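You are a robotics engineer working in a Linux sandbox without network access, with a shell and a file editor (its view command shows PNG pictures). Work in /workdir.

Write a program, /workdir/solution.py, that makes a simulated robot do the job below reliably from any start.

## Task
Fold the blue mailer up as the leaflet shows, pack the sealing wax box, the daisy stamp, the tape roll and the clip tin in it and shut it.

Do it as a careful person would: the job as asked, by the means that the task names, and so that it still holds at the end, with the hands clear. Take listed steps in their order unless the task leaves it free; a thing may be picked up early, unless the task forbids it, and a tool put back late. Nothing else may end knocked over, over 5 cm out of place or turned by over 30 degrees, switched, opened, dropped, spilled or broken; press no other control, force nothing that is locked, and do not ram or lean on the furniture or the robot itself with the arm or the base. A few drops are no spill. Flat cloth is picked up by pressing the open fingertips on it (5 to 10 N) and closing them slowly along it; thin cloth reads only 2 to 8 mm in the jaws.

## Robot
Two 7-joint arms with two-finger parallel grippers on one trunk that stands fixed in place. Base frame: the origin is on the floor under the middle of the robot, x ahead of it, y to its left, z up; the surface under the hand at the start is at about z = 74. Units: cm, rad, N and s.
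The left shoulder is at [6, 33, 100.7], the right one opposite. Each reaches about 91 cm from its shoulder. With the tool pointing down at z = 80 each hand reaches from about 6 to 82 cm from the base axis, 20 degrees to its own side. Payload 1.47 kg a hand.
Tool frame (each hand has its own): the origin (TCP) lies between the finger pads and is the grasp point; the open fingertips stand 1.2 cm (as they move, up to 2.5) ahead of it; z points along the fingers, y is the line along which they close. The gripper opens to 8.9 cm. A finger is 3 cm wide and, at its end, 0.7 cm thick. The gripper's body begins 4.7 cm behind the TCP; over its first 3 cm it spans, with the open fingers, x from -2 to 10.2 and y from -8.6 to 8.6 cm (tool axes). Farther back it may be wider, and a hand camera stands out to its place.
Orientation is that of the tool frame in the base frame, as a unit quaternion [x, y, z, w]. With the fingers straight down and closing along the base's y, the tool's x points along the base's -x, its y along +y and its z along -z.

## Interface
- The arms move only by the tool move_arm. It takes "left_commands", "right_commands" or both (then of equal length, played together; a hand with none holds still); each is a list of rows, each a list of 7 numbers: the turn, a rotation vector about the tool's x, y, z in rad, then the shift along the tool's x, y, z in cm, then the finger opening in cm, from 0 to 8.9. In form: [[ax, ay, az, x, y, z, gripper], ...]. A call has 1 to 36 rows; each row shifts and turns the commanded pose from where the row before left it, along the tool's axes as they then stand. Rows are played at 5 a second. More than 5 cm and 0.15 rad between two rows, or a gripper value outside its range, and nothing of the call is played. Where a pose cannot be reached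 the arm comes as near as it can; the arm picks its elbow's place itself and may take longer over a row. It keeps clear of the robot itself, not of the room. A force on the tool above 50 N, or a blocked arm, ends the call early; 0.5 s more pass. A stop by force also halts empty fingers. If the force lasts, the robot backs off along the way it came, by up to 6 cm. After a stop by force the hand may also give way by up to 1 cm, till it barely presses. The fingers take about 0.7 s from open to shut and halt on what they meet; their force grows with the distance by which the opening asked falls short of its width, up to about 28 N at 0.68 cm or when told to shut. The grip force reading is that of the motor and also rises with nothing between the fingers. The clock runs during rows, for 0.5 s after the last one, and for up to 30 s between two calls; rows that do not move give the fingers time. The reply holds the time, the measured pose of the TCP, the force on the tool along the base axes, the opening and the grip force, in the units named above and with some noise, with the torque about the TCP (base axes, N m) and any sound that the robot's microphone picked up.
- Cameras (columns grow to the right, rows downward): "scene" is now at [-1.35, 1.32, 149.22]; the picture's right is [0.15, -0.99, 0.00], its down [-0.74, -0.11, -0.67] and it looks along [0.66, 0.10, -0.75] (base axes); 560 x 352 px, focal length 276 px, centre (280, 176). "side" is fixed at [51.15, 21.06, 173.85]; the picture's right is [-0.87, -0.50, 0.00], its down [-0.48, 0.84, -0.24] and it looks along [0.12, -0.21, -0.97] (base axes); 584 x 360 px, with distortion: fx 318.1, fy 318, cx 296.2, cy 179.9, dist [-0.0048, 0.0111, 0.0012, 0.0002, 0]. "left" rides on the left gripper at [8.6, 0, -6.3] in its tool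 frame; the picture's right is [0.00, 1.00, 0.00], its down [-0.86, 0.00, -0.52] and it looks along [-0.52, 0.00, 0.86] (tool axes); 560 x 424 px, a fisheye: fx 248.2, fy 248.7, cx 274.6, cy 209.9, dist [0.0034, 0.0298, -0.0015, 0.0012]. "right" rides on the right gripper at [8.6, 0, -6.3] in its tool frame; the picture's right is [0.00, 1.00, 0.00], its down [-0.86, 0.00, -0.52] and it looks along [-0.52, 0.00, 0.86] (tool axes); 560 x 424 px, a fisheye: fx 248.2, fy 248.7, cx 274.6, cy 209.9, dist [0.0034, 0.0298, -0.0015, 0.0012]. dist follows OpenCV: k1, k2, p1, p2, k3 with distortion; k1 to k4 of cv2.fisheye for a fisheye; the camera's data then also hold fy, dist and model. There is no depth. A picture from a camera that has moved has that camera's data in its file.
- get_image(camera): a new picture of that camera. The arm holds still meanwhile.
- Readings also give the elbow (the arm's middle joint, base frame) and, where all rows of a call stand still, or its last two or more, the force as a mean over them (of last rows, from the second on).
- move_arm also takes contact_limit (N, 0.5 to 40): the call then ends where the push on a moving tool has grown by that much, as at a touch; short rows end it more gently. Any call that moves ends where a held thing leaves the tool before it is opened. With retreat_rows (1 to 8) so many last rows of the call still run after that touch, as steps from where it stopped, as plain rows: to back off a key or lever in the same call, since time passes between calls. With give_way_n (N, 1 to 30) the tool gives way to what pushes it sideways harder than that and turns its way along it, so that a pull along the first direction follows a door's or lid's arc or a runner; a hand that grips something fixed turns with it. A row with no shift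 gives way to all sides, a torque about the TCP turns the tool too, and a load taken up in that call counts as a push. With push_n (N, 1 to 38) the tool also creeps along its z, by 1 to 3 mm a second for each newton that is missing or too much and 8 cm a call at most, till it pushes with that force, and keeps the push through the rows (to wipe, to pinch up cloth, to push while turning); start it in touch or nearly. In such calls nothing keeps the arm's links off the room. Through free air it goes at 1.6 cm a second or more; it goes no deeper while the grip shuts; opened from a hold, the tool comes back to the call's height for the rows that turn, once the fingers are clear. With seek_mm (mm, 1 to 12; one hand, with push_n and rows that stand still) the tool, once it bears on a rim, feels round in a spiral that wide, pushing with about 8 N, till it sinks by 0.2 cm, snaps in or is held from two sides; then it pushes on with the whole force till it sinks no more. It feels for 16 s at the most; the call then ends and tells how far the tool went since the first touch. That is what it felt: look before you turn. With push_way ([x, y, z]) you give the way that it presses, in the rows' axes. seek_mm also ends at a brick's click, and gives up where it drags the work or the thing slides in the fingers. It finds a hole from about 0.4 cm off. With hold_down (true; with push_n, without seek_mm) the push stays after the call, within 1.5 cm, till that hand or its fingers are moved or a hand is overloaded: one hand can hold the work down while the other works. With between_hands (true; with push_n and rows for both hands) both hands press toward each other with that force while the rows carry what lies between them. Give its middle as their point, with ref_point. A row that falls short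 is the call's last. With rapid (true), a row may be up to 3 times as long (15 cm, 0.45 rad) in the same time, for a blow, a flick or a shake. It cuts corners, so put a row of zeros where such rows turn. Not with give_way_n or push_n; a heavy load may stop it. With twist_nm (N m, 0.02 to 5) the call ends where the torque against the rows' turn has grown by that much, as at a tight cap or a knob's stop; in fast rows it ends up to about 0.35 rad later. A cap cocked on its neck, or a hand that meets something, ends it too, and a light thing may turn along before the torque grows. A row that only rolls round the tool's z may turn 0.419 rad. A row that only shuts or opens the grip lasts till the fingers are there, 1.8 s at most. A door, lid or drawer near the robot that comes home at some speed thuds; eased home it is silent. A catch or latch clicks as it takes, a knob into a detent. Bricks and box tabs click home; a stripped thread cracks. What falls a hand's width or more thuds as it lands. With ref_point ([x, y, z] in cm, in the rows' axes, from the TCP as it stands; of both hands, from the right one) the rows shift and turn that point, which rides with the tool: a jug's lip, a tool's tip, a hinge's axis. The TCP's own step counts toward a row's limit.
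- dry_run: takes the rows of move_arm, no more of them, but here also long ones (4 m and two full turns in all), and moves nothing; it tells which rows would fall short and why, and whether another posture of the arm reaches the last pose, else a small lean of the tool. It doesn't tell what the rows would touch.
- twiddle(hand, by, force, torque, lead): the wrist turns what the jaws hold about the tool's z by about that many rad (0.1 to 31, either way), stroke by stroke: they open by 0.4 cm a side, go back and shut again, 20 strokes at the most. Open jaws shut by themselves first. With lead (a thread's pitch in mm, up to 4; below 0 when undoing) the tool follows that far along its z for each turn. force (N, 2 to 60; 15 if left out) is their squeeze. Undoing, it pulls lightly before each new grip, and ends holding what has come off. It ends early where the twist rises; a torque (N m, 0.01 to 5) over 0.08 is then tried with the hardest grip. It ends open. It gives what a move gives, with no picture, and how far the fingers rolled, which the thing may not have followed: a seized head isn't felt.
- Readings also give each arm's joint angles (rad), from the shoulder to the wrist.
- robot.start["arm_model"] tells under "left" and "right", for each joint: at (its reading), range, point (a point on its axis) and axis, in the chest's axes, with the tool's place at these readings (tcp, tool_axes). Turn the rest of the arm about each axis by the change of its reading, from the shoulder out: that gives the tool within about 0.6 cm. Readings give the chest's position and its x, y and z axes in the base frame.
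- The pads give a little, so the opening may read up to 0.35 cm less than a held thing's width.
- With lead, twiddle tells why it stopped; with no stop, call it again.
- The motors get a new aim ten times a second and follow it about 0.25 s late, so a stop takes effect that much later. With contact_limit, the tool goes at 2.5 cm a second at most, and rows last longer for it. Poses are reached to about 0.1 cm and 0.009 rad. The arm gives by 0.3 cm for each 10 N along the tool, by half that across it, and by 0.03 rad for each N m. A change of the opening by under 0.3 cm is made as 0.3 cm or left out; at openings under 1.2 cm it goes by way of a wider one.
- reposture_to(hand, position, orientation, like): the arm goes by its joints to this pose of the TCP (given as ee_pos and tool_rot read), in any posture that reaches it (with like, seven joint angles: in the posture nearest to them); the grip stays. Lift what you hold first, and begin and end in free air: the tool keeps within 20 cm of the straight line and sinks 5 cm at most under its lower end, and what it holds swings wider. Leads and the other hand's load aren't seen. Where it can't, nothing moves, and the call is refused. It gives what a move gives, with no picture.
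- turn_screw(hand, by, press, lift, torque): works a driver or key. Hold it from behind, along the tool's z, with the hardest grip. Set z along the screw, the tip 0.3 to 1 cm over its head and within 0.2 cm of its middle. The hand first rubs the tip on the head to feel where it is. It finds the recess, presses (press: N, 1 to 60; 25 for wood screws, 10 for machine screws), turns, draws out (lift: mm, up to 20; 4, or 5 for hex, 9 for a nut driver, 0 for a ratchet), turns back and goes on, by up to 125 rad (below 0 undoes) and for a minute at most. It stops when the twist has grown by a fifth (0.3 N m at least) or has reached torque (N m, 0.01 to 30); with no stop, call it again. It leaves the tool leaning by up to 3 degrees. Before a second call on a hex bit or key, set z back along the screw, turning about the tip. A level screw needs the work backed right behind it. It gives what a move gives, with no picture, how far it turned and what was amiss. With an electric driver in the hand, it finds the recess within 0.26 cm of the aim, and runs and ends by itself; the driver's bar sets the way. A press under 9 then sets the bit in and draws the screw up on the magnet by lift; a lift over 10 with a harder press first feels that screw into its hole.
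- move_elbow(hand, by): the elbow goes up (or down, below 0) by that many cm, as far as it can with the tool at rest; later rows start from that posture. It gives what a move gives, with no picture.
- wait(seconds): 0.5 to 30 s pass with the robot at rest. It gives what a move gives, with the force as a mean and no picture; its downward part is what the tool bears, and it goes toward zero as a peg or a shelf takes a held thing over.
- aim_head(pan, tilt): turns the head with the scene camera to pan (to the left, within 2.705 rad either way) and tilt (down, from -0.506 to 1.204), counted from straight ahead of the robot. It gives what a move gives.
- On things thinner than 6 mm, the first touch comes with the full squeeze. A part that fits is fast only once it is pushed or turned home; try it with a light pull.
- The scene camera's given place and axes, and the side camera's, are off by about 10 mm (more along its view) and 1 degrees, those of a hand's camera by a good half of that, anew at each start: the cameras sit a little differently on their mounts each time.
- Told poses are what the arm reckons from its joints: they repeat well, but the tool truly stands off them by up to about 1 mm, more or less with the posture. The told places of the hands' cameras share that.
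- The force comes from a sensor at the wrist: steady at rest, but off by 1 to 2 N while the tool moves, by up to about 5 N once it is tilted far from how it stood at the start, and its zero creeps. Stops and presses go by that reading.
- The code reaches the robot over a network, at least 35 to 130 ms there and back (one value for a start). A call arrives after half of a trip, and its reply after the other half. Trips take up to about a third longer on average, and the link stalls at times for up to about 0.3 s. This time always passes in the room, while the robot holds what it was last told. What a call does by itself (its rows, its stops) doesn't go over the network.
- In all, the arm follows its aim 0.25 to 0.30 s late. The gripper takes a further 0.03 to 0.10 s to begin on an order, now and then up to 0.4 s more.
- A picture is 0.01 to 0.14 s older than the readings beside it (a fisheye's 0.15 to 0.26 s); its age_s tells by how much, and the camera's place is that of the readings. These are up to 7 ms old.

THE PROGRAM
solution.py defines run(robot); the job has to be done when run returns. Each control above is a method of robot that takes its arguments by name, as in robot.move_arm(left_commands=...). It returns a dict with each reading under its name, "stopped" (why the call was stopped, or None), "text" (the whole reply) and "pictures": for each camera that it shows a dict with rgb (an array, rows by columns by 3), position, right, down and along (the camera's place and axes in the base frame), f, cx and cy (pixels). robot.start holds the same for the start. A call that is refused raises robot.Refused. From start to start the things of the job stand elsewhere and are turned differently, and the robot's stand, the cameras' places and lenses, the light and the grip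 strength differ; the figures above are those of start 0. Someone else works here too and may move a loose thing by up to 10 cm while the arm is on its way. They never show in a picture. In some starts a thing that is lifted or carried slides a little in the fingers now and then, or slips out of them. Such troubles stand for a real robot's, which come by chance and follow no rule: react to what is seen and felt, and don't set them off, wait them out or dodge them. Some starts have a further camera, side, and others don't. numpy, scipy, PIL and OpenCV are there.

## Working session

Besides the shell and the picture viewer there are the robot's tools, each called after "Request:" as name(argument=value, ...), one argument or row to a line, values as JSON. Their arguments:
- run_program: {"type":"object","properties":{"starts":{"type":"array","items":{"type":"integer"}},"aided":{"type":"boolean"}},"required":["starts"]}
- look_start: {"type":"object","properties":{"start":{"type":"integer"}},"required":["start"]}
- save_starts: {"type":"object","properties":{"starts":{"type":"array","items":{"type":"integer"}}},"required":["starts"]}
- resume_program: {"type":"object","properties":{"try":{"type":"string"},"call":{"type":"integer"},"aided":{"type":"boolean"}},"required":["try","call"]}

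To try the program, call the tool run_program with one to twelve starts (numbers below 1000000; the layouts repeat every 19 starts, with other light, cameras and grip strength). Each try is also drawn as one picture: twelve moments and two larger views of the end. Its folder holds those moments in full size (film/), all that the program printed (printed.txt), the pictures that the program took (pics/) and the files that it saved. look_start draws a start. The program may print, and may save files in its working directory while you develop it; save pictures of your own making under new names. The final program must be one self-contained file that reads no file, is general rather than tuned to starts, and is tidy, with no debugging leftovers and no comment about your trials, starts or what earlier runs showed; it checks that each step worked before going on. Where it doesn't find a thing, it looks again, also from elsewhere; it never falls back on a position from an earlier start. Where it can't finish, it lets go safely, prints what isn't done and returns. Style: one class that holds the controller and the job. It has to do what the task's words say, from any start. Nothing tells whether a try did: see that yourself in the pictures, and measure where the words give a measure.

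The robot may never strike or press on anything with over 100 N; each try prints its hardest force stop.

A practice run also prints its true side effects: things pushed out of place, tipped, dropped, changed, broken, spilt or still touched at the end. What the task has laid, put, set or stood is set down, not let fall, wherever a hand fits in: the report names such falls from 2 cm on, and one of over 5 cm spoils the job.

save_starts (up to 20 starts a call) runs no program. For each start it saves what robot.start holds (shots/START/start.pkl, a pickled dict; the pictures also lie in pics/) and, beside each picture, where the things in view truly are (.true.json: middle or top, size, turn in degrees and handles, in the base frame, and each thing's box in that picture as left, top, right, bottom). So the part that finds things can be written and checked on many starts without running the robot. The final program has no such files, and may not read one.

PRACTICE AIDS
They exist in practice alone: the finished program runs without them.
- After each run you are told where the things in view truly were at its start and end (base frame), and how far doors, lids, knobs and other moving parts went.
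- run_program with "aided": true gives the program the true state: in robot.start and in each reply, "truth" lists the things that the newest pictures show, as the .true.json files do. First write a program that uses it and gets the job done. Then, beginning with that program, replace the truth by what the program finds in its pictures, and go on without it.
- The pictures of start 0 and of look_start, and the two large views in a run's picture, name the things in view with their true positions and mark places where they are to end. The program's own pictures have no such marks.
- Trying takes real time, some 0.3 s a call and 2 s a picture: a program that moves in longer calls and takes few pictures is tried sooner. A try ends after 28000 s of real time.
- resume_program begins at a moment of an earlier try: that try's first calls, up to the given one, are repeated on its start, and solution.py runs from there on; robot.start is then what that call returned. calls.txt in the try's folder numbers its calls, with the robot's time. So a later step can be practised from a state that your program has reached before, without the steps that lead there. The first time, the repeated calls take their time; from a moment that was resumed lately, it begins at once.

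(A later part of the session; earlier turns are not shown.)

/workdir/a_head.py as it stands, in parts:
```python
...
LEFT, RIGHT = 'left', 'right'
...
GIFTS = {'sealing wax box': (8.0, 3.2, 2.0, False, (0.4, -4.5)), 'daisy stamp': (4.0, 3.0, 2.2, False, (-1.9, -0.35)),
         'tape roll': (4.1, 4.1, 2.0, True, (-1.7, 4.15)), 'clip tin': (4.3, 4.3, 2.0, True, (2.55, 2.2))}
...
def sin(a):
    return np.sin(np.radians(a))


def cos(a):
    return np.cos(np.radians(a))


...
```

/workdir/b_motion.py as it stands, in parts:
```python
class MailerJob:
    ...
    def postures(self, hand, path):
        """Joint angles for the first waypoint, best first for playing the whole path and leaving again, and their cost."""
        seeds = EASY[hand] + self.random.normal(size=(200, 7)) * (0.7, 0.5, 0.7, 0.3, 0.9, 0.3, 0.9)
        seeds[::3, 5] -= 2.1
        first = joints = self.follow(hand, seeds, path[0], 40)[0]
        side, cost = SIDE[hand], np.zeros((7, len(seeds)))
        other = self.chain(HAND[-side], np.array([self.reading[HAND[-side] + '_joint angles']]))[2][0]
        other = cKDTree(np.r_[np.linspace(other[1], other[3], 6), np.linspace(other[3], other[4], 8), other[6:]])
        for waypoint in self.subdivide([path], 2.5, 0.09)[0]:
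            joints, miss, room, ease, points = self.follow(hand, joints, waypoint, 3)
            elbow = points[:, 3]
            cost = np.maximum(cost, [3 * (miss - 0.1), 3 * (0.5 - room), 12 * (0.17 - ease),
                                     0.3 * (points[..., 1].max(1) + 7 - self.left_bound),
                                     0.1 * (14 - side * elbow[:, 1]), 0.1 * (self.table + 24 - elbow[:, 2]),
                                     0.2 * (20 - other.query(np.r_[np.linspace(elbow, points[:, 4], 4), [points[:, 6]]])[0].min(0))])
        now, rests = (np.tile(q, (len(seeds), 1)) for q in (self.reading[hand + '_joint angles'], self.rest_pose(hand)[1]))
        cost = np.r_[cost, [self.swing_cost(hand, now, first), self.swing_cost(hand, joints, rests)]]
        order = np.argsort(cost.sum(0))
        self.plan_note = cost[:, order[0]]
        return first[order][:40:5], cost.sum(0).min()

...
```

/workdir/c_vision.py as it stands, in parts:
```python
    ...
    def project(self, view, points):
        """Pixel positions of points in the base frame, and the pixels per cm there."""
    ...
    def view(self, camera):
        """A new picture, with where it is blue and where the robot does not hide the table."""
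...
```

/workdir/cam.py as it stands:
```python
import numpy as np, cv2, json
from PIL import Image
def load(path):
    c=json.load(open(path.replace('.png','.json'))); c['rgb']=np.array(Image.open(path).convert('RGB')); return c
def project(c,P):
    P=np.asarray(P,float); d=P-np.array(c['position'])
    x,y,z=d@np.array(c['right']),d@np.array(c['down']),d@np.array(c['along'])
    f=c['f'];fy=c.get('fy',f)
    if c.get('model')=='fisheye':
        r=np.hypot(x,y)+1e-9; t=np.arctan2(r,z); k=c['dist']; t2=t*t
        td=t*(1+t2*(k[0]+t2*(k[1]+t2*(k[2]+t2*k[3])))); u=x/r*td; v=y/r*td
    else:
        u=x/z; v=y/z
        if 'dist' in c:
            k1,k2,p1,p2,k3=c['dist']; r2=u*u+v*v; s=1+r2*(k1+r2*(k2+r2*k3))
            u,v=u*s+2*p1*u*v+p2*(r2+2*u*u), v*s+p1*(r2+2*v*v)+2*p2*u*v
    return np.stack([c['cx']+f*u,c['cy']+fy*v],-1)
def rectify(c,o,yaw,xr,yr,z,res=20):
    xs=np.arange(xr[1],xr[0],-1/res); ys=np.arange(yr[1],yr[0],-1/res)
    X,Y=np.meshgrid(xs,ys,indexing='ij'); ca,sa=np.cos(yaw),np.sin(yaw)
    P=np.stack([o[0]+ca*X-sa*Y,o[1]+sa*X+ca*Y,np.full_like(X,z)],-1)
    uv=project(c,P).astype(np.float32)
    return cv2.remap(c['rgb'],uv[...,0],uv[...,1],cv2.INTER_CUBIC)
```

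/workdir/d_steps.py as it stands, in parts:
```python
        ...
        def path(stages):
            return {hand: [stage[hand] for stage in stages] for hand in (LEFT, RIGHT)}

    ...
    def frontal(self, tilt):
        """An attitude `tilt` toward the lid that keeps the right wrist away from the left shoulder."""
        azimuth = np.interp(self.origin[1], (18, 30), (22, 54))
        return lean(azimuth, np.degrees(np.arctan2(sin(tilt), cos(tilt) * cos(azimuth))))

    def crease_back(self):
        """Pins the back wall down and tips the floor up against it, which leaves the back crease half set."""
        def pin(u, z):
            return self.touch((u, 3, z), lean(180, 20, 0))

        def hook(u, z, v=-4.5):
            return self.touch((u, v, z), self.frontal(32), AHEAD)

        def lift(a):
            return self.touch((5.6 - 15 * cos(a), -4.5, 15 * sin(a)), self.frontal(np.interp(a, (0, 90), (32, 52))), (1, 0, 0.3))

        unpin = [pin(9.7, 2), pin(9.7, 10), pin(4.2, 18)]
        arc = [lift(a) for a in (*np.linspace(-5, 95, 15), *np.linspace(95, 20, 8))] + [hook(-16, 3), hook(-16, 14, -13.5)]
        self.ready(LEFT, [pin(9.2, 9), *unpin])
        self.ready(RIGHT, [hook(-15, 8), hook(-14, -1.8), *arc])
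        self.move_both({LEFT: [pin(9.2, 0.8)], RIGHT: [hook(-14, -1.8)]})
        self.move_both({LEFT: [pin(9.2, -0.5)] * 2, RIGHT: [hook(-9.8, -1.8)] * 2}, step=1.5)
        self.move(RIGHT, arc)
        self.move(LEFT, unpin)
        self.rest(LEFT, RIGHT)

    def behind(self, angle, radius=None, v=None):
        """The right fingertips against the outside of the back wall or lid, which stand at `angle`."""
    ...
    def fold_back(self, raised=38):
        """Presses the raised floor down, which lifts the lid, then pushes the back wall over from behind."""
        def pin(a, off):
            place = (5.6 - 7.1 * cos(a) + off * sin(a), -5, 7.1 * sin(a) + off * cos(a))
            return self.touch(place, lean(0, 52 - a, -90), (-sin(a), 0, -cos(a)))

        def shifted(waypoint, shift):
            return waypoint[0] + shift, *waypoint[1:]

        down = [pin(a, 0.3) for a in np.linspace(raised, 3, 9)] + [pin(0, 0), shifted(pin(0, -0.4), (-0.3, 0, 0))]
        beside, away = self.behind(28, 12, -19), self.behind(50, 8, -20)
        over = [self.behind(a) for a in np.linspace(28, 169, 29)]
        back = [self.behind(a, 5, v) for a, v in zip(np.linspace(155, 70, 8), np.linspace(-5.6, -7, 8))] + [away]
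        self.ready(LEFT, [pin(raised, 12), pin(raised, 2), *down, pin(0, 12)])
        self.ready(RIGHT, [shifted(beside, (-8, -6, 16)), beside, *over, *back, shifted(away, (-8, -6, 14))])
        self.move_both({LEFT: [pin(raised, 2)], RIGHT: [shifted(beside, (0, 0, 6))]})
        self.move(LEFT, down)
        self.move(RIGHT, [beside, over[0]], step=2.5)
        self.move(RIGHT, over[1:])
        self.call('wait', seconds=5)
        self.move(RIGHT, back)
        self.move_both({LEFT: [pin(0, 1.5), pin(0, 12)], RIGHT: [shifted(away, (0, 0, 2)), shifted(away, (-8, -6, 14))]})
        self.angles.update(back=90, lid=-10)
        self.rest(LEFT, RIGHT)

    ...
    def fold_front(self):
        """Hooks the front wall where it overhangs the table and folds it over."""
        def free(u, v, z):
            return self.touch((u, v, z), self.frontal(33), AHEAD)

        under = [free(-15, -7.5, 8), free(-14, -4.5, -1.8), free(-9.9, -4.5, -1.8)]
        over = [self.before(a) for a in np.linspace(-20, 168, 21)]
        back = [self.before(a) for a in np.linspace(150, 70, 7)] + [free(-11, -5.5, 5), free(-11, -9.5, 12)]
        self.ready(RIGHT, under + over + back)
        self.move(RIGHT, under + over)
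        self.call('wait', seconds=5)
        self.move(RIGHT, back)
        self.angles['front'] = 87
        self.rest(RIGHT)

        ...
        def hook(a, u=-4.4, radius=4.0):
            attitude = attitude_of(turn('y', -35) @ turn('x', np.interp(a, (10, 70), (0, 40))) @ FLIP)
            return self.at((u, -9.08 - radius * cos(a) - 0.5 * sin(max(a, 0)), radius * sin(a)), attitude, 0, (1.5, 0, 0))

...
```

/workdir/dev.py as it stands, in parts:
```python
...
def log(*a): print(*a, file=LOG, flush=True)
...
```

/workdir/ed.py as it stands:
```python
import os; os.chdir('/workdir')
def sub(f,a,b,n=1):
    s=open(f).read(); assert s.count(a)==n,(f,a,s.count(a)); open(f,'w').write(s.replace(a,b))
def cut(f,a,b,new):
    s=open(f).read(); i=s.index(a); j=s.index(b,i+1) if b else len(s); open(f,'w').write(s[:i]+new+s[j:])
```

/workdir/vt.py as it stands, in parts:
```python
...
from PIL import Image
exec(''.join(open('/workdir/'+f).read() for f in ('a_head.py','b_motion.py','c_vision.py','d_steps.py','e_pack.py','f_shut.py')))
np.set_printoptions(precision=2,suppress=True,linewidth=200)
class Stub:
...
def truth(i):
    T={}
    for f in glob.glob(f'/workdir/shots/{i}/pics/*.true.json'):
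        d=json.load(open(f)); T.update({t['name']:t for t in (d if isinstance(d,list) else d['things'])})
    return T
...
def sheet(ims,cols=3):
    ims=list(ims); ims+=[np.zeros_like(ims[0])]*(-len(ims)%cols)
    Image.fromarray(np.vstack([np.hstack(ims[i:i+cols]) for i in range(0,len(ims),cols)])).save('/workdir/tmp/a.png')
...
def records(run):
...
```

```bash
cd /workdir && python3 - <<'E'
from ed import *
sub('d_steps.py',"azimuth = np.interp(self.origin[1], (18, 30), (22, 54))","azimuth = np.interp(self.origin[1], (20, 31), (22, 38))")
sub('d_steps.py',"def hook(u, z, v=-4.5):","def hook(u, z, v=-6):")
sub('d_steps.py',"(5.6 - 15 * cos(a), -4.5, 15 * sin(a))","(5.6 - 15 * cos(a), -6, 15 * sin(a))")
sub('d_steps.py',"""        arc = [lift(a) for a in (*np.linspace(-5, 95, 15), *np.linspace(95, 20, 8))] + [hook(-16, 3), hook(-16, 14, -13.5)]
""","""        arc = [lift(a) for a in (*np.linspace(-5, 95, 15), *[95] * 8, *np.linspace(95, 20, 8))] + [hook(-16, 3), hook(-16, 14, -13.5)]
""")
sub('d_steps.py',"""        beside, away = self.behind(28, 12, -19), self.behind(50, 8, -20)
        over = [self.behind(a) for a in np.linspace(28, 169, 29)]""","""        beside, away = self.behind(20, 12, -19), self.behind(50, 8, -20)
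        over = [self.behind(a) for a in np.linspace(20, 169, 30)]""")
sub('d_steps.py',"under = [free(-15, -7.5, 8), free(-14, -4.5, -1.8), free(-9.9, -4.5, -1.8)]","under = [free(-15, -7.5, 8), free(-14, -6, -1.8), free(-9.9, -6, -1.8)]")
sub('b_motion.py',"""        other = cKDTree(np.r_[np.linspace(other[1], other[3], 6), np.linspace(other[3], other[4], 8), other[6:]])
""","""        upper, fore = cKDTree(np.linspace(other[1], other[3], 8)), cKDTree(np.r_[np.linspace(other[3], other[4], 8), other[6:]])
""")
sub('b_motion.py',"""            elbow = points[:, 3]
""","""            elbow = points[:, 3]
            own = np.r_[np.linspace(elbow, points[:, 4], 4), [points[:, 6]]]
""")
sub('b_motion.py',"""0.2 * (20 - other.query(np.r_[np.linspace(elbow, points[:, 4], 4), [points[:, 6]]])[0].min(0))])""","""0.6 * np.maximum(21.5 - upper.query(own)[0], 17 - fore.query(own)[0]).max(0)])""")
E
./mk && time python3 dry.py
```

```text
cost: miss room ease wall inner low other | in out
(47.8, 12) #125 ready_for_side ready r [-0.5 0.2 1.4 2.5 -1.3 0.7 2.1] off 0.0 cost [0.0 0.8 1.0 0.0 0.0 0.0 0.0 0.4 0.3]
(47.8, 12) #165 ready_for_side ready l [0.1 0.2 -0.2 2.4 1.3 0.8 -1.3] off 0.0 cost [0.0 0.0 0.8 0.0 0.0 0.0 0.4 0.4 0.5]
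(47.8, 31) #65 fold_back ready l [0.2 0.1 -0.0 2.2 0.0 0.6 -1.6] off 0.0 cost [0.0 1.0 1.3 0.0 0.0 0.0 0.0 0.3 0.5]
(47.8, 31) #165 ready_for_side ready l [-0.8 0.3 0.3 2.1 0.9 1.0 -1.3] off 0.0 cost [0.0 0.0 1.0 0.0 0.0 0.0 0.3 0.3 0.3]
(47.8, 31) #236 pack ready r [0.3 0.7 0.3 1.4 -0.4 0.9 -2.4] off 0.0 cost [0.1 0.0 1.3 0.0 0.3 0.0 0.0 0.1 0.4]
(47.8, 31) #307 tuck_in ready r [1.2 0.3 -0.1 2.0 -1.5 0.7 -1.0] off 0.0 cost [0.0 0.0 0.0 0.0 0.0 0.0 1.1 0.5 0.4]
(47.8, 18) #65 fold_back ready l [-0.6 0.5 1.1 2.0 -0.7 0.8 -0.8] off 0.0 cost [0.0 0.0 0.1 0.0 0.0 0.0 0.0 0.3 1.3]
(47.8, 18) #125 ready_for_side ready r [-0.1 0.4 1.2 2.3 -1.4 1.0 2.1] off 0.0 cost [0.0 0.7 0.5 0.0 0.0 0.0 0.0 0.4 0.6]
(47.8, 18) #165 ready_for_side ready l [-0.7 0.2 0.5 2.3 1.1 0.8 -1.3] off 0.0 cost [0.0 0.0 0.9 0.0 0.0 0.0 0.3 0.4 0.4]
(47.8, 25) #65 fold_back ready l [0.8 0.2 -0.5 2.1 0.1 0.6 -1.5] off 0.0 cost [0.0 0.8 1.0 0.0 0.0 0.0 0.0 0.3 0.6]
(47.8, 25) #165 ready_for_side ready l [-1.4 0.5 1.1 2.3 0.7 0.7 -1.1] off 0.0 cost [0.1 0.0 0.9 0.0 0.0 0.0 0.3 0.4 0.3]
real	0m38.494s
user	1m14.332s
sys	0m0.937s
```

```bash
cd /workdir && sed -n '/== pack/,/== wings/p' runs/052_start4*/log.txt | cut -c1-220 | head -40; python3 - <<'E'
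from vt import *
for run in ('052_start4','052_start7'):
    R=records(run)
    for x in R:
        if x['tag'].startswith(('survey','hover','packed')) and x['meta']['camera']!='left':
            print(run,x['n'],x['tag'],x['meta']['camera'],[(n[:5],x['T'][n]['centre'],x['T'][n]['yaw']) for n in GIFTS if n in x['T']])
E
```

```text
== pack after call 213
#214 survey ready r [-0.5 0.5 1.1 1.5 -0.5 1.4 -2.5] off 0.0 cost [0.0 0.0 0.0 0.0 0.0 0.0 0.0 0.5 0.5] 
gift sealing wax box [68.3, -19.6, 75.4] -92.0 0
plan (np.float64(0.884916212395944), np.float64(88.0), 12) 9.351488238188832
#217 pack ready r [0.1 0.7 0.4 1.2 -0.5 1.3 -1.1] off 0.0 cost [0.0 0.0 0.0 0.0 0.0 0.0 0.0 0.2 0.4] 
#218 pack: R[14.9 -34.5 13.6] F[0.3 0.0 0.2] g5.56 | [0.0 0.0 0.1] y0 t0 
#220 pack: R[15.0 -34.5 1.6] F[-0.4 -0.3 0.6] g5.56 | [0.0 0.0 0.1] y0 t0 
#221 pack: R[15.0 -34.5 1.3] F[-0.1 0.2 0.3] g3.17 | [0.0 0.0 0.1] y0 t0 
#222 pack: R[0.5 -4.4 2.7] F[-0.4 -0.6 -0.7] g3.17 | [-2.1 0.0 0.1] y-1 t0 
#223 pack: R[0.4 -4.4 1.4] F[0.0 -0.3 0.5] g3.17 | [-2.1 0.0 0.1] y-1 t0 
   !! stopped in row 7 (right hand): the force on the tool changed by as much as was asked; the commanded pose now lies on the row's line, as far along as the tool got []
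#224 pack: R[-4.1 -21.9 17.2] F[0.2 -0.1 0.3] g3.64 | [-2.1 0.0 0.1] y-1 t0 
#227 locate [51.2  15.   74.04] -1.0 tilt 0 clock 441.4
gifts [('seali', '[-0.4 -4.4 1.2]', 1, 0), ('daisy', '[9.1 -24.2 1.5]', 176, 0), ('tape ', '[17.1 -23.8 1.4]', -177, 0), ('clip ', '[9.7 -35.2 1.4]', -162, 0)]
#229 survey ready r [-0.5 0.5 1.0 1.5 -0.5 1.4 -2.5] off 0.0 cost [0.0 0.0 0.0 0.0 0.0 0.0 0.0 0.2 0.5] 
gift daisy stamp [59.9, -9.4, 75.5] 175.0 0
plan (np.float64(0.5558048390981238), np.float64(175.0), 12) 3.7335600124198995
#232 pack ready r [-0.2 0.4 0.7 1.9 -0.5 0.8 -2.3] off 0.0 cost [0.0 0.0 0.0 0.0 0.0 0.0 0.0 0.1 0.4] 
#233 pack: R[9.1 -24.3 13.8] F[0.0 -0.3 0.0] g5.36 | [0.0 0.0 0.1] y0 t0 
#235 pack: R[9.1 -24.3 1.7] F[-0.1 -0.4 0.1] g5.36 | [0.0 0.0 0.1] y0 t0 
#236 pack: R[9.1 -24.3 1.5] F[-0.1 -0.7 0.2] g3.01 | [0.0 0.0 0.1] y0 t0 
#237 pack: R[-2.0 -0.3 2.9] F[-0.1 -0.4 -0.1] g3.01 | [0.0 0.0 0.1] y0 t0 
#238 pack: R[-1.9 -0.4 1.5] F[-0.1 -0.6 0.8] g3.01 | [0.0 0.0 0.1] y0 t0 
   !! stopped in row 8 (right hand): the force on the tool changed by as much as was asked; the commanded pose now lies on the row's line, as far along as the tool got []
#239 pack: R[-4.0 -22.0 17.3] F[0.3 -0.1 0.4] g3.53 | [0.0 0.0 0.1] y0 t0 
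#242 locate [51.2  15.   74.04] -1.0 tilt 0 clock 466.5
gifts [('seali', '[-0.4 -4.5 1.2]', 2, 0), ('daisy', '[-1.9 -0.3 1.3]', 180, 0), ('tape ', '[17.1 -23.8 1.4]', -177, 0), ('clip ', '[9.7 -35.2 1.4]', -162, 0)]
#244 survey ready r [-0.4 0.5 0.9 1.5 -0.4 1.3 -2.6] off 0.0 cost [0.0 0.0 0.0 0.0 0.0 0.0 0.0 0.2 0.5] 
gift tape roll [67.9, -9.1, 75.4] -178.0 0
plan (np.float64(0.5105141816327373), np.int64(180), 12) 7.543210097776961
#247 pack ready r [0.0 0.6 0.5 1.5 -0.5 0.9 -2.5] off 0.0 cost [0.0 0.0 0.0 0.0 0.0 0.0 0.0 0.1 0.4] 
#248 pack: R[17.1 -23.8 13.8] F[-0.1 -0.4 -0.1] g6.52 | [0.0 0.0 0.1] y0 t0 
#250 pack: R[17.1 -23.8 1.7] F[-0.1 -0.3 0.4] g6.52 | [0.0 0.0 0.1] y0 t0 
#251 pack: R[17.2 -23.8 1.3] F[0.1 -0.3 0.4] g4.0 | [0.0 0.0 0.1] y0 t0 
#252 pack: R[-1.7 4.1 2.6] F[-0.5 -0.1 -0.2] g4.0 | [0.0 0.0 0.1] y0 t0 
#253 pack: R[-1.7 4.1 1.7] F[0.0 -0.3 0.8] g4.0 | [0.0 0.0 0.1] y0 t0 
   !! stopped in row 7 (right hand): the force on the tool changed by as much as was asked; the commanded pose now lies on the row's line, as far along as the tool got []
#254 pack: R[-4.0 -22.0 17.2] F[-0.3 -0.3 0.3] g4.64 | [0.0 0.0 0.1] y0 t0 
#257 locate [51.2  15.   74.04] -1.0 tilt 0 clock 492.3
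gifts [('seali', '[-0.4 -4.5 1.2]', 2, 0), ('daisy', '[-1.9 -0.6 1.3]', 180, 0), ('tape ', '[-1.7 4.1 1.2]', 180, 0), ('clip ', '[9.7 -35.2 1.4]', -162, 0)]
052_start4 39 survey right [('seali', [68.3, -19.6, 75.4], -92.0), ('daisy', [59.9, -9.4, 75.5], 175.0), ('tape ', [67.9, -9.1, 75.4], -178.0), ('clip ', [60.3, -20.4, 75.4], -163.0)]
052_start4 216 survey sealing wax box right [('seali', [68.3, -19.6, 75.4], -92.0), ('daisy', [59.9, -9.4, 75.5], 175.0), ('tape ', [67.9, -9.1, 75.4], -178.0), ('clip ', [60.3, -20.4, 75.4], -163.0)]
052_start4 219 hover sealing wax box right [('seali', [68.3, -19.6, 75.4], -92.0), ('daisy', [59.9, -9.4, 75.5], 175.0), ('tape ', [67.9, -9.1, 75.4], -178.0), ('clip ', [60.3, -20.4, 75.4], -163.0)]
052_start4 226 packed scene [('seali', [50.7, 10.6, 75.2], 0.0), ('daisy', [59.9, -9.4, 75.5], 175.0), ('tape ', [67.9, -9.1, 75.4], -178.0), ('clip ', [60.3, -20.4, 75.4], -163.0)]
052_start4 231 survey daisy stamp right [('seali', [50.7, 10.6, 75.2], 0.0), ('daisy', [59.9, -9.4, 75.5], 175.0), ('tape ', [67.9, -9.1, 75.4], -178.0), ('clip ', [60.3, -20.4, 75.4], -163.0)]
052_start4 234 hover daisy stamp right [('seali', [50.7, 10.6, 75.2], 0.0), ('daisy', [59.9, -9.4, 75.5], 175.0), ('tape ', [67.9, -9.1, 75.4], -178.0), ('clip ', [60.3, -20.4, 75.4], -163.0)]
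052_start4 241 packed scene [('seali', [50.7, 10.5, 75.2], 1.0), ('daisy', [49.3, 14.7, 75.3], 179.0), ('tape ', [67.9, -9.1, 75.4], -178.0), ('clip ', [60.3, -20.4, 75.4], -163.0)]
052_start4 246 survey tape roll right [('seali', [50.7, 10.5, 75.2], 1.0), ('daisy', [49.3, 14.7, 75.3], 179.0), ('tape ', [67.9, -9.1, 75.4], -178.0), ('clip ', [60.3, -20.4, 75.4], -163.0)]
052_start4 249 hover tape roll right [('seali', [50.7, 10.5, 75.2], 1.0), ('daisy', [49.3, 14.7, 75.3], 179.0), ('tape ', [67.9, -9.1, 75.4], -178.0), ('clip ', [60.3, -20.4, 75.4], -163.0)]
052_start4 256 packed scene [('seali', [50.7, 10.5, 75.2], 1.0), ('daisy', [49.3, 14.4, 75.3], 179.0), ('tape ', [49.6, 19.1, 75.2], 179.0), ('clip ', [60.3, -20.4, 75.4], -163.0)]
052_start4 261 survey clip tin right [('seali', [50.7, 10.5, 75.2], 1.0), ('daisy', [49.3, 14.4, 75.3], 179.0), ('tape ', [49.6, 19.1, 75.2], 179.0), ('clip ', [60.3, -20.4, 75.4], -163.0)]
052_start4 264 hover clip tin right [('seali', [50.7, 10.5, 75.2], 1.0), ('daisy', [49.3, 14.4, 75.3], 179.0), ('tape ', [49.6, 19.1, 75.2], 179.0), ('clip ', [60.3, -20.4, 75.4], -163.0)]
052_start4 271 packed scene [('seali', [50.7, 10.5, 75.2], 1.0), ('daisy', [49.3, 14.4, 75.3], 179.0), ('tape ', [49.6, 19.1, 75.2], 179.0), ('clip ', [53.9, 17.0, 75.2], -119.0)]
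052_start7 39 survey right [('seali', [69.7, -21.1, 75.4], 11.0), ('daisy', [61.7, -31.6, 75.5], -82.0), ('tape ', [59.6, -23.9, 75.4], -75.0), ('clip ', [72.3, -28.7, 75.4], -60.0)]
052_start7 239 survey sealing wax box right [('seali', [69.7, -21.1, 75.4], 11.0), ('daisy', [61.7, -31.6, 75.5], -82.0), ('tape ', [59.6, -23.9, 75.4], -75.0), ('clip ', [72.3, -28.7, 75.4], -60.0)]
052_start7 242 hover sealing wax box right [('seali', [69.7, -21.1, 75.4], 11.0), ('daisy', [61.7, -31.6, 75.5], -82.0), ('tape ', [59.6, -23.9, 75.4], -75.0), ('clip ', [72.3, -28.7, 75.4], -60.0)]
052_start7 249 packed scene [('seali', [53.6, 2.6, 75.2], 0.0), ('daisy', [61.7, -31.6, 75.5], -82.0), ('tape ', [59.6, -23.9, 75.4], -75.0), ('clip ', [72.3, -28.7, 75.4], -60.0)]
052_start7 254 survey daisy stamp right [('seali', [53.6, 2.6, 75.2], 0.0), ('daisy', [61.7, -31.6, 75.5], -82.0), ('tape ', [59.6, -23.9, 75.4], -75.0), ('clip ', [72.3, -28.7, 75.4], -60.0)]
052_start7 257 hover daisy stamp right [('seali', [53.6, 2.6, 75.2], 0.0), ('daisy', [61.7, -31.6, 75.5], -82.0), ('tape ', [59.6, -23.9, 75.4], -75.0), ('clip ', [72.3, -28.7, 75.4], -60.0)]
052_start7 264 packed scene [('seali', [53.6, 2.6, 75.2], 0.0), ('daisy', [51.5, 7.0, 75.3], 0.0), ('tape ', [59.6, -23.9, 75.4], -75.0), ('clip ', [72.3, -28.7, 75.4], -60.0)]
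052_start7 269 survey tape roll right [('seali', [53.6, 2.6, 75.2], 0.0), ('daisy', [51.5, 7.0, 75.3], 0.0), ('tape ', [59.6, -23.9, 75.4], -75.0), ('clip ', [72.3, -28.7, 75.4], -60.0)]
052_start7 272 hover tape roll right [('seali', [53.6, 2.6, 75.2], 0.0), ('daisy', [51.5, 7.0, 75.3], 0.0), ('tape ', [59.6, -23.9, 75.4], -75.0), ('clip ', [72.3, -28.7, 75.4], -60.0)]
052_start7 279 packed scene [('seali', [53.6, 2.6, 75.2], 0.0), ('daisy', [51.5, 6.7, 75.3], 0.0), ('tape ', [51.7, 11.4, 75.2], -71.0), ('clip ', [72.3, -28.7, 75.4], -60.0)]
052_start7 284 survey clip tin right [('seali', [53.6, 2.6, 75.2], 0.0), ('daisy', [51.5, 6.7, 75.3], 0.0), ('tape ', [51.7, 11.4, 75.2], -71.0), ('clip ', [72.3, -28.7, 75.4], -60.0)]
052_start7 287 hover clip tin right [('seali', [53.6, 2.6, 75.2], 0.0), ('daisy', [51.5, 6.7, 75.3], 0.0), ('tape ', [51.7, 11.4, 75.2], -71.0), ('clip ', [72.3, -28.7, 75.4], -60.0)]
052_start7 294 packed scene [('seali', [53.6, 2.6, 75.2], 0.0), ('daisy', [51.5, 6.7, 75.3], 0.0), ('tape ', [51.7, 11.4, 75.2], -71.0), ('clip ', [55.7, 9.4, 75.2], -60.0)]
```

```bash
cd /workdir && cat > tmp/g1.py <<'E'
import sys; sys.path.insert(0,'/workdir')
from vt import *
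ims=[]
for i in (0,1,2,3,5,6):
    b=MailerJob(Stub(i)); v=b.view(RIGHT); T=truth(i)
    c=np.mean([T[n]['centre'] for n in GIFTS],0); px=b.project(v,c[None])[0][0]
    z=2.0
    ims.append(cv2.warpAffine(v['rgb'],np.array([[z,0,250-z*px[0]],[0,z,210-z*px[1]]]),(500,420),flags=cv2.INTER_CUBIC))
sheet(ims,3)
E
python3 tmp/g1.py
```

```text
(no output)
```

View /workdir/tmp/a.png

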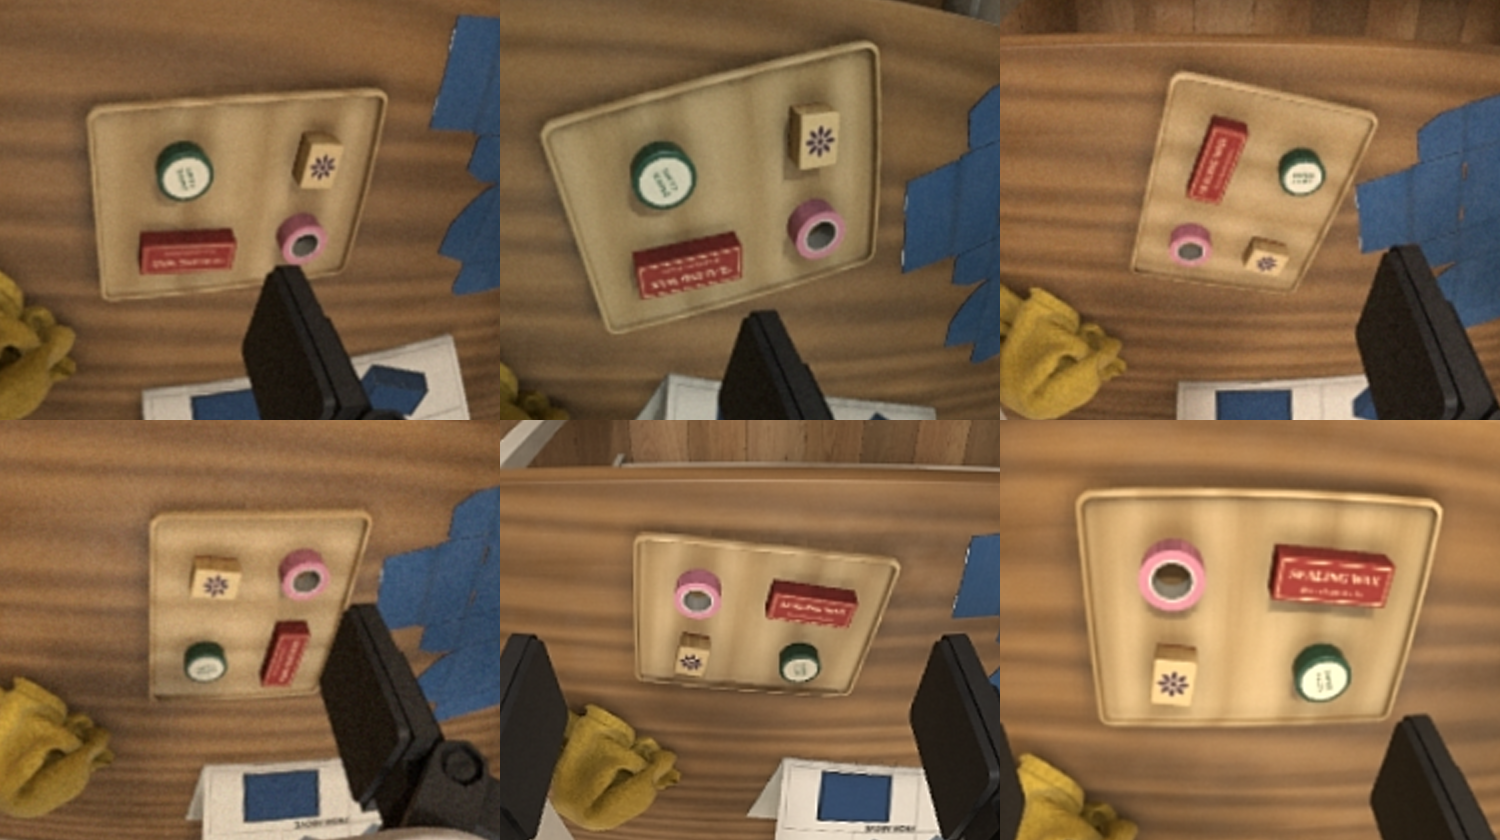

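```bash
cd /workdir && cat > tmp/g2.py <<'E'
import sys; sys.path.insert(0,'/workdir')
from vt import *
import matplotlib; matplotlib.use('Agg'); import matplotlib.pyplot as plt
fig,ax=plt.subplots(1,2,figsize=(16,8))
col=dict(zip(GIFTS,('r','purple','hotpink','g')))
for i in range(19):
    b=MailerJob(Stub(i)); v=b.view(RIGHT); T=truth(i)
    rgb=cv2.GaussianBlur(v['rgb'].astype(np.float32),(0,0),.7)+4
    ch=np.log(rgb[...,[0,2]]/rgb[...,1:2]); lum=np.log(rgb.sum(2))
    med=np.median(ch[v['open']],0); ml=np.median(lum[v['open']])
    print(i,med,ml.round(2),end=' | ')
    sub=ch[v['open']][::150]; ax[0].plot(*sub.T,'.',c='k',ms=1); ax[1].plot(*(sub-med).T,'.',c='k',ms=1)
    for n in GIFTS:
        if n not in T: continue
        px,sc=b.project(v,np.array([T[n]['centre']])+(0,0,.8)); m=np.zeros(lum.shape,np.uint8); cv2.circle(m,tuple(int(x) for x in px[0]),int(sc[0]*(1.2 if 'stamp' in n else 2.3)),1,-1)
        s=ch[(m>0)&v['open']][::(2 if 'stamp' in n else 8)]; ax[0].plot(*s.T,'.',c=col[n],ms=2); ax[1].plot(*(s-med).T,'.',c=col[n],ms=2)
for a in ax: a.grid(); a.set_xlim(-1.6,1.6); a.set_ylim(-1.2,1.4)
plt.tight_layout(); plt.savefig('tmp/a.png',dpi=90)
E
python3 tmp/g2.py
```

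```text
Traceback (most recent call last):
  File "/workdir/tmp/g2.py", line 3, in <module>
    import matplotlib; matplotlib.use('Agg'); import matplotlib.pyplot as plt
    ^^^^^^^^^^^^^^^^^
ModuleNotFoundError: No module named 'matplotlib'
```

View /workdir/tmp/a.png

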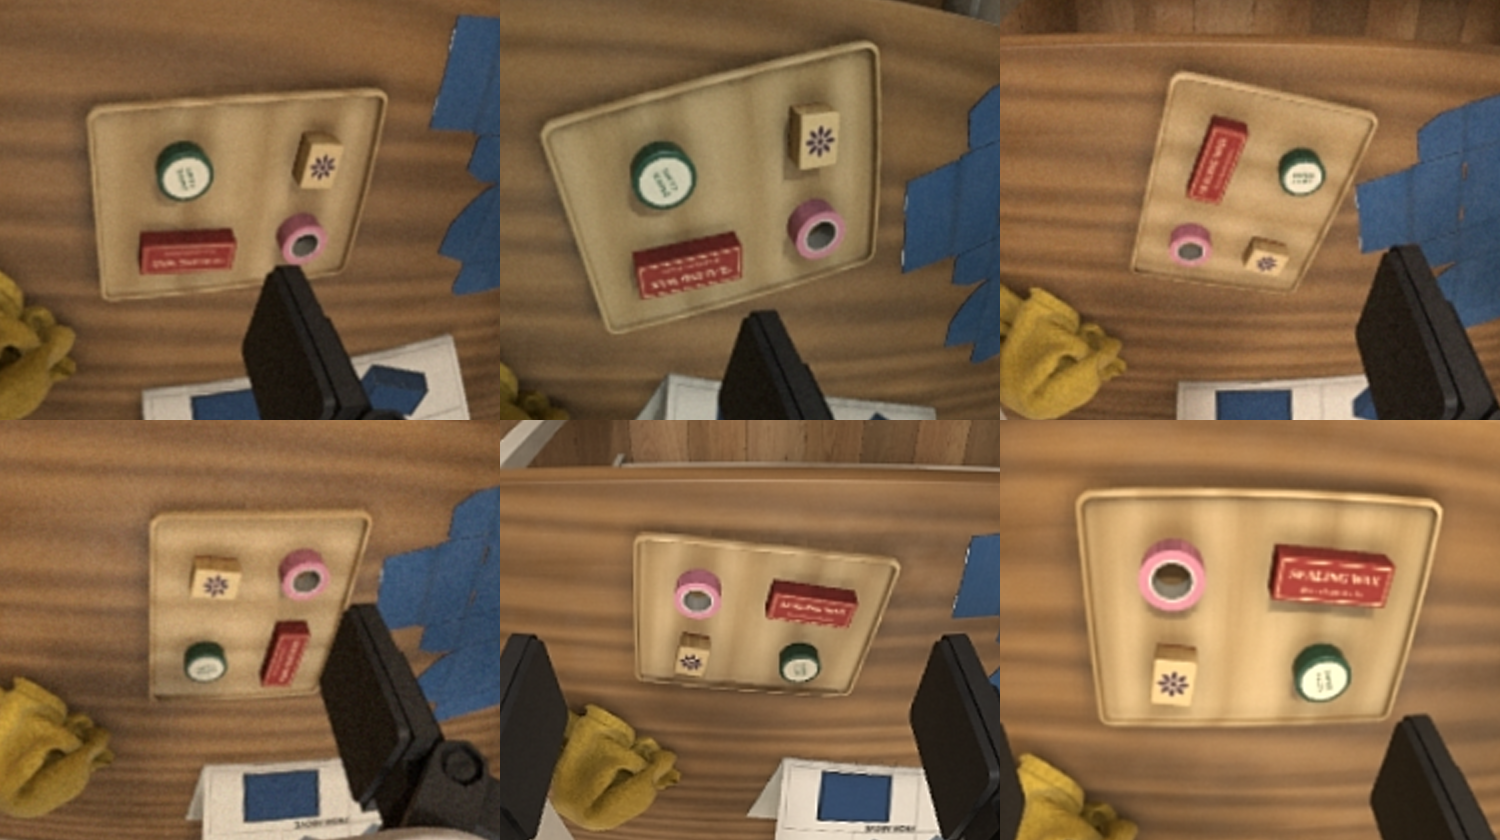

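```bash
cd /workdir && cat > tmp/g2.py <<'E'
import sys; sys.path.insert(0,'/workdir')
from vt import *
im=np.full((620,800,3),255,np.uint8)
P=lambda a,b:(int(400+250*a),int(340-250*b))
for t in np.arange(-1.5,1.6,.25):
    c=(120,)*3 if t==0 else (220,)*3
    cv2.line(im,P(t,-2),P(t,2),c); cv2.line(im,P(-2,t),P(2,t),c); cv2.putText(im,str(t),P(t,-1.08),0,.35,(0,0,0)); cv2.putText(im,str(t),P(-1.58,t),0,.35,(0,0,0))
col=dict(zip(GIFTS,((255,0,0),(90,0,200),(255,120,220),(0,160,0)))); D=[]
for i in range(19):
    b=MailerJob(Stub(i)); v=b.view(RIGHT); T=truth(i)
    rgb=cv2.GaussianBlur(v['rgb'].astype(np.float32),(0,0),.7)+4
    ch=np.log(rgb[...,[0,2]]/rgb[...,1:2]); lum=np.log(rgb.sum(2))
    med=np.median(ch[v['open']],0); ml=np.median(lum[v['open']])
    print(i,med,ml.round(2),end=' | ')
    for s in ch[v['open']][::100]: cv2.circle(im,P(*s),0,(0,0,0))
    for n in GIFTS:
        if n not in T: continue
        px,sc=b.project(v,np.array([T[n]['centre']])+(0,0,.8)); m=np.zeros(lum.shape,np.uint8); cv2.circle(m,tuple(int(x) for x in px[0]),int(sc[0]*(1.2 if 'stamp' in n else 2.3)),1,-1)
        D+=[(s,col[n]) for s in ch[(m>0)&v['open']][::(2 if 'stamp' in n else 8)]]
for s,c in D: cv2.circle(im,P(*s),0,c)
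sheet([im],1)
E
python3 tmp/g2.py
```

```text
0 [ 0.32 -0.43] 5.54 | 1 [ 0.25 -0.4 ] 5.5 | 2 [ 0.32 -0.41] 5.68 | 3 [ 0.33 -0.43] 5.65 | 4 [ 0.41 -0.48] 5.56 | 5 [ 0.29 -0.38] 5.69 | 6 [ 0.31 -0.43] 5.8 | 7 [ 0.26 -0.4 ] 5.56 | 8 [ 0.29 -0.42] 5.68 | 9 [ 0.33 -0.43] 5.6 | 10 [ 0.32 -0.42] 5.75 | 11 [ 0.28 -0.38] 5.62 | 12 [ 0.27 -0.38] 5.52 | 13 [ 0.25 -0.39] 5.69 | 14 [ 0.32 -0.43] 5.56 | 15 [ 0.3 -0.4] 5.76 | 16 [ 0.29 -0.45] 5.54 | 17 [ 0.3  -0.42] 5.72 | 18 [ 0.28 -0.39] 5.72 | 
```

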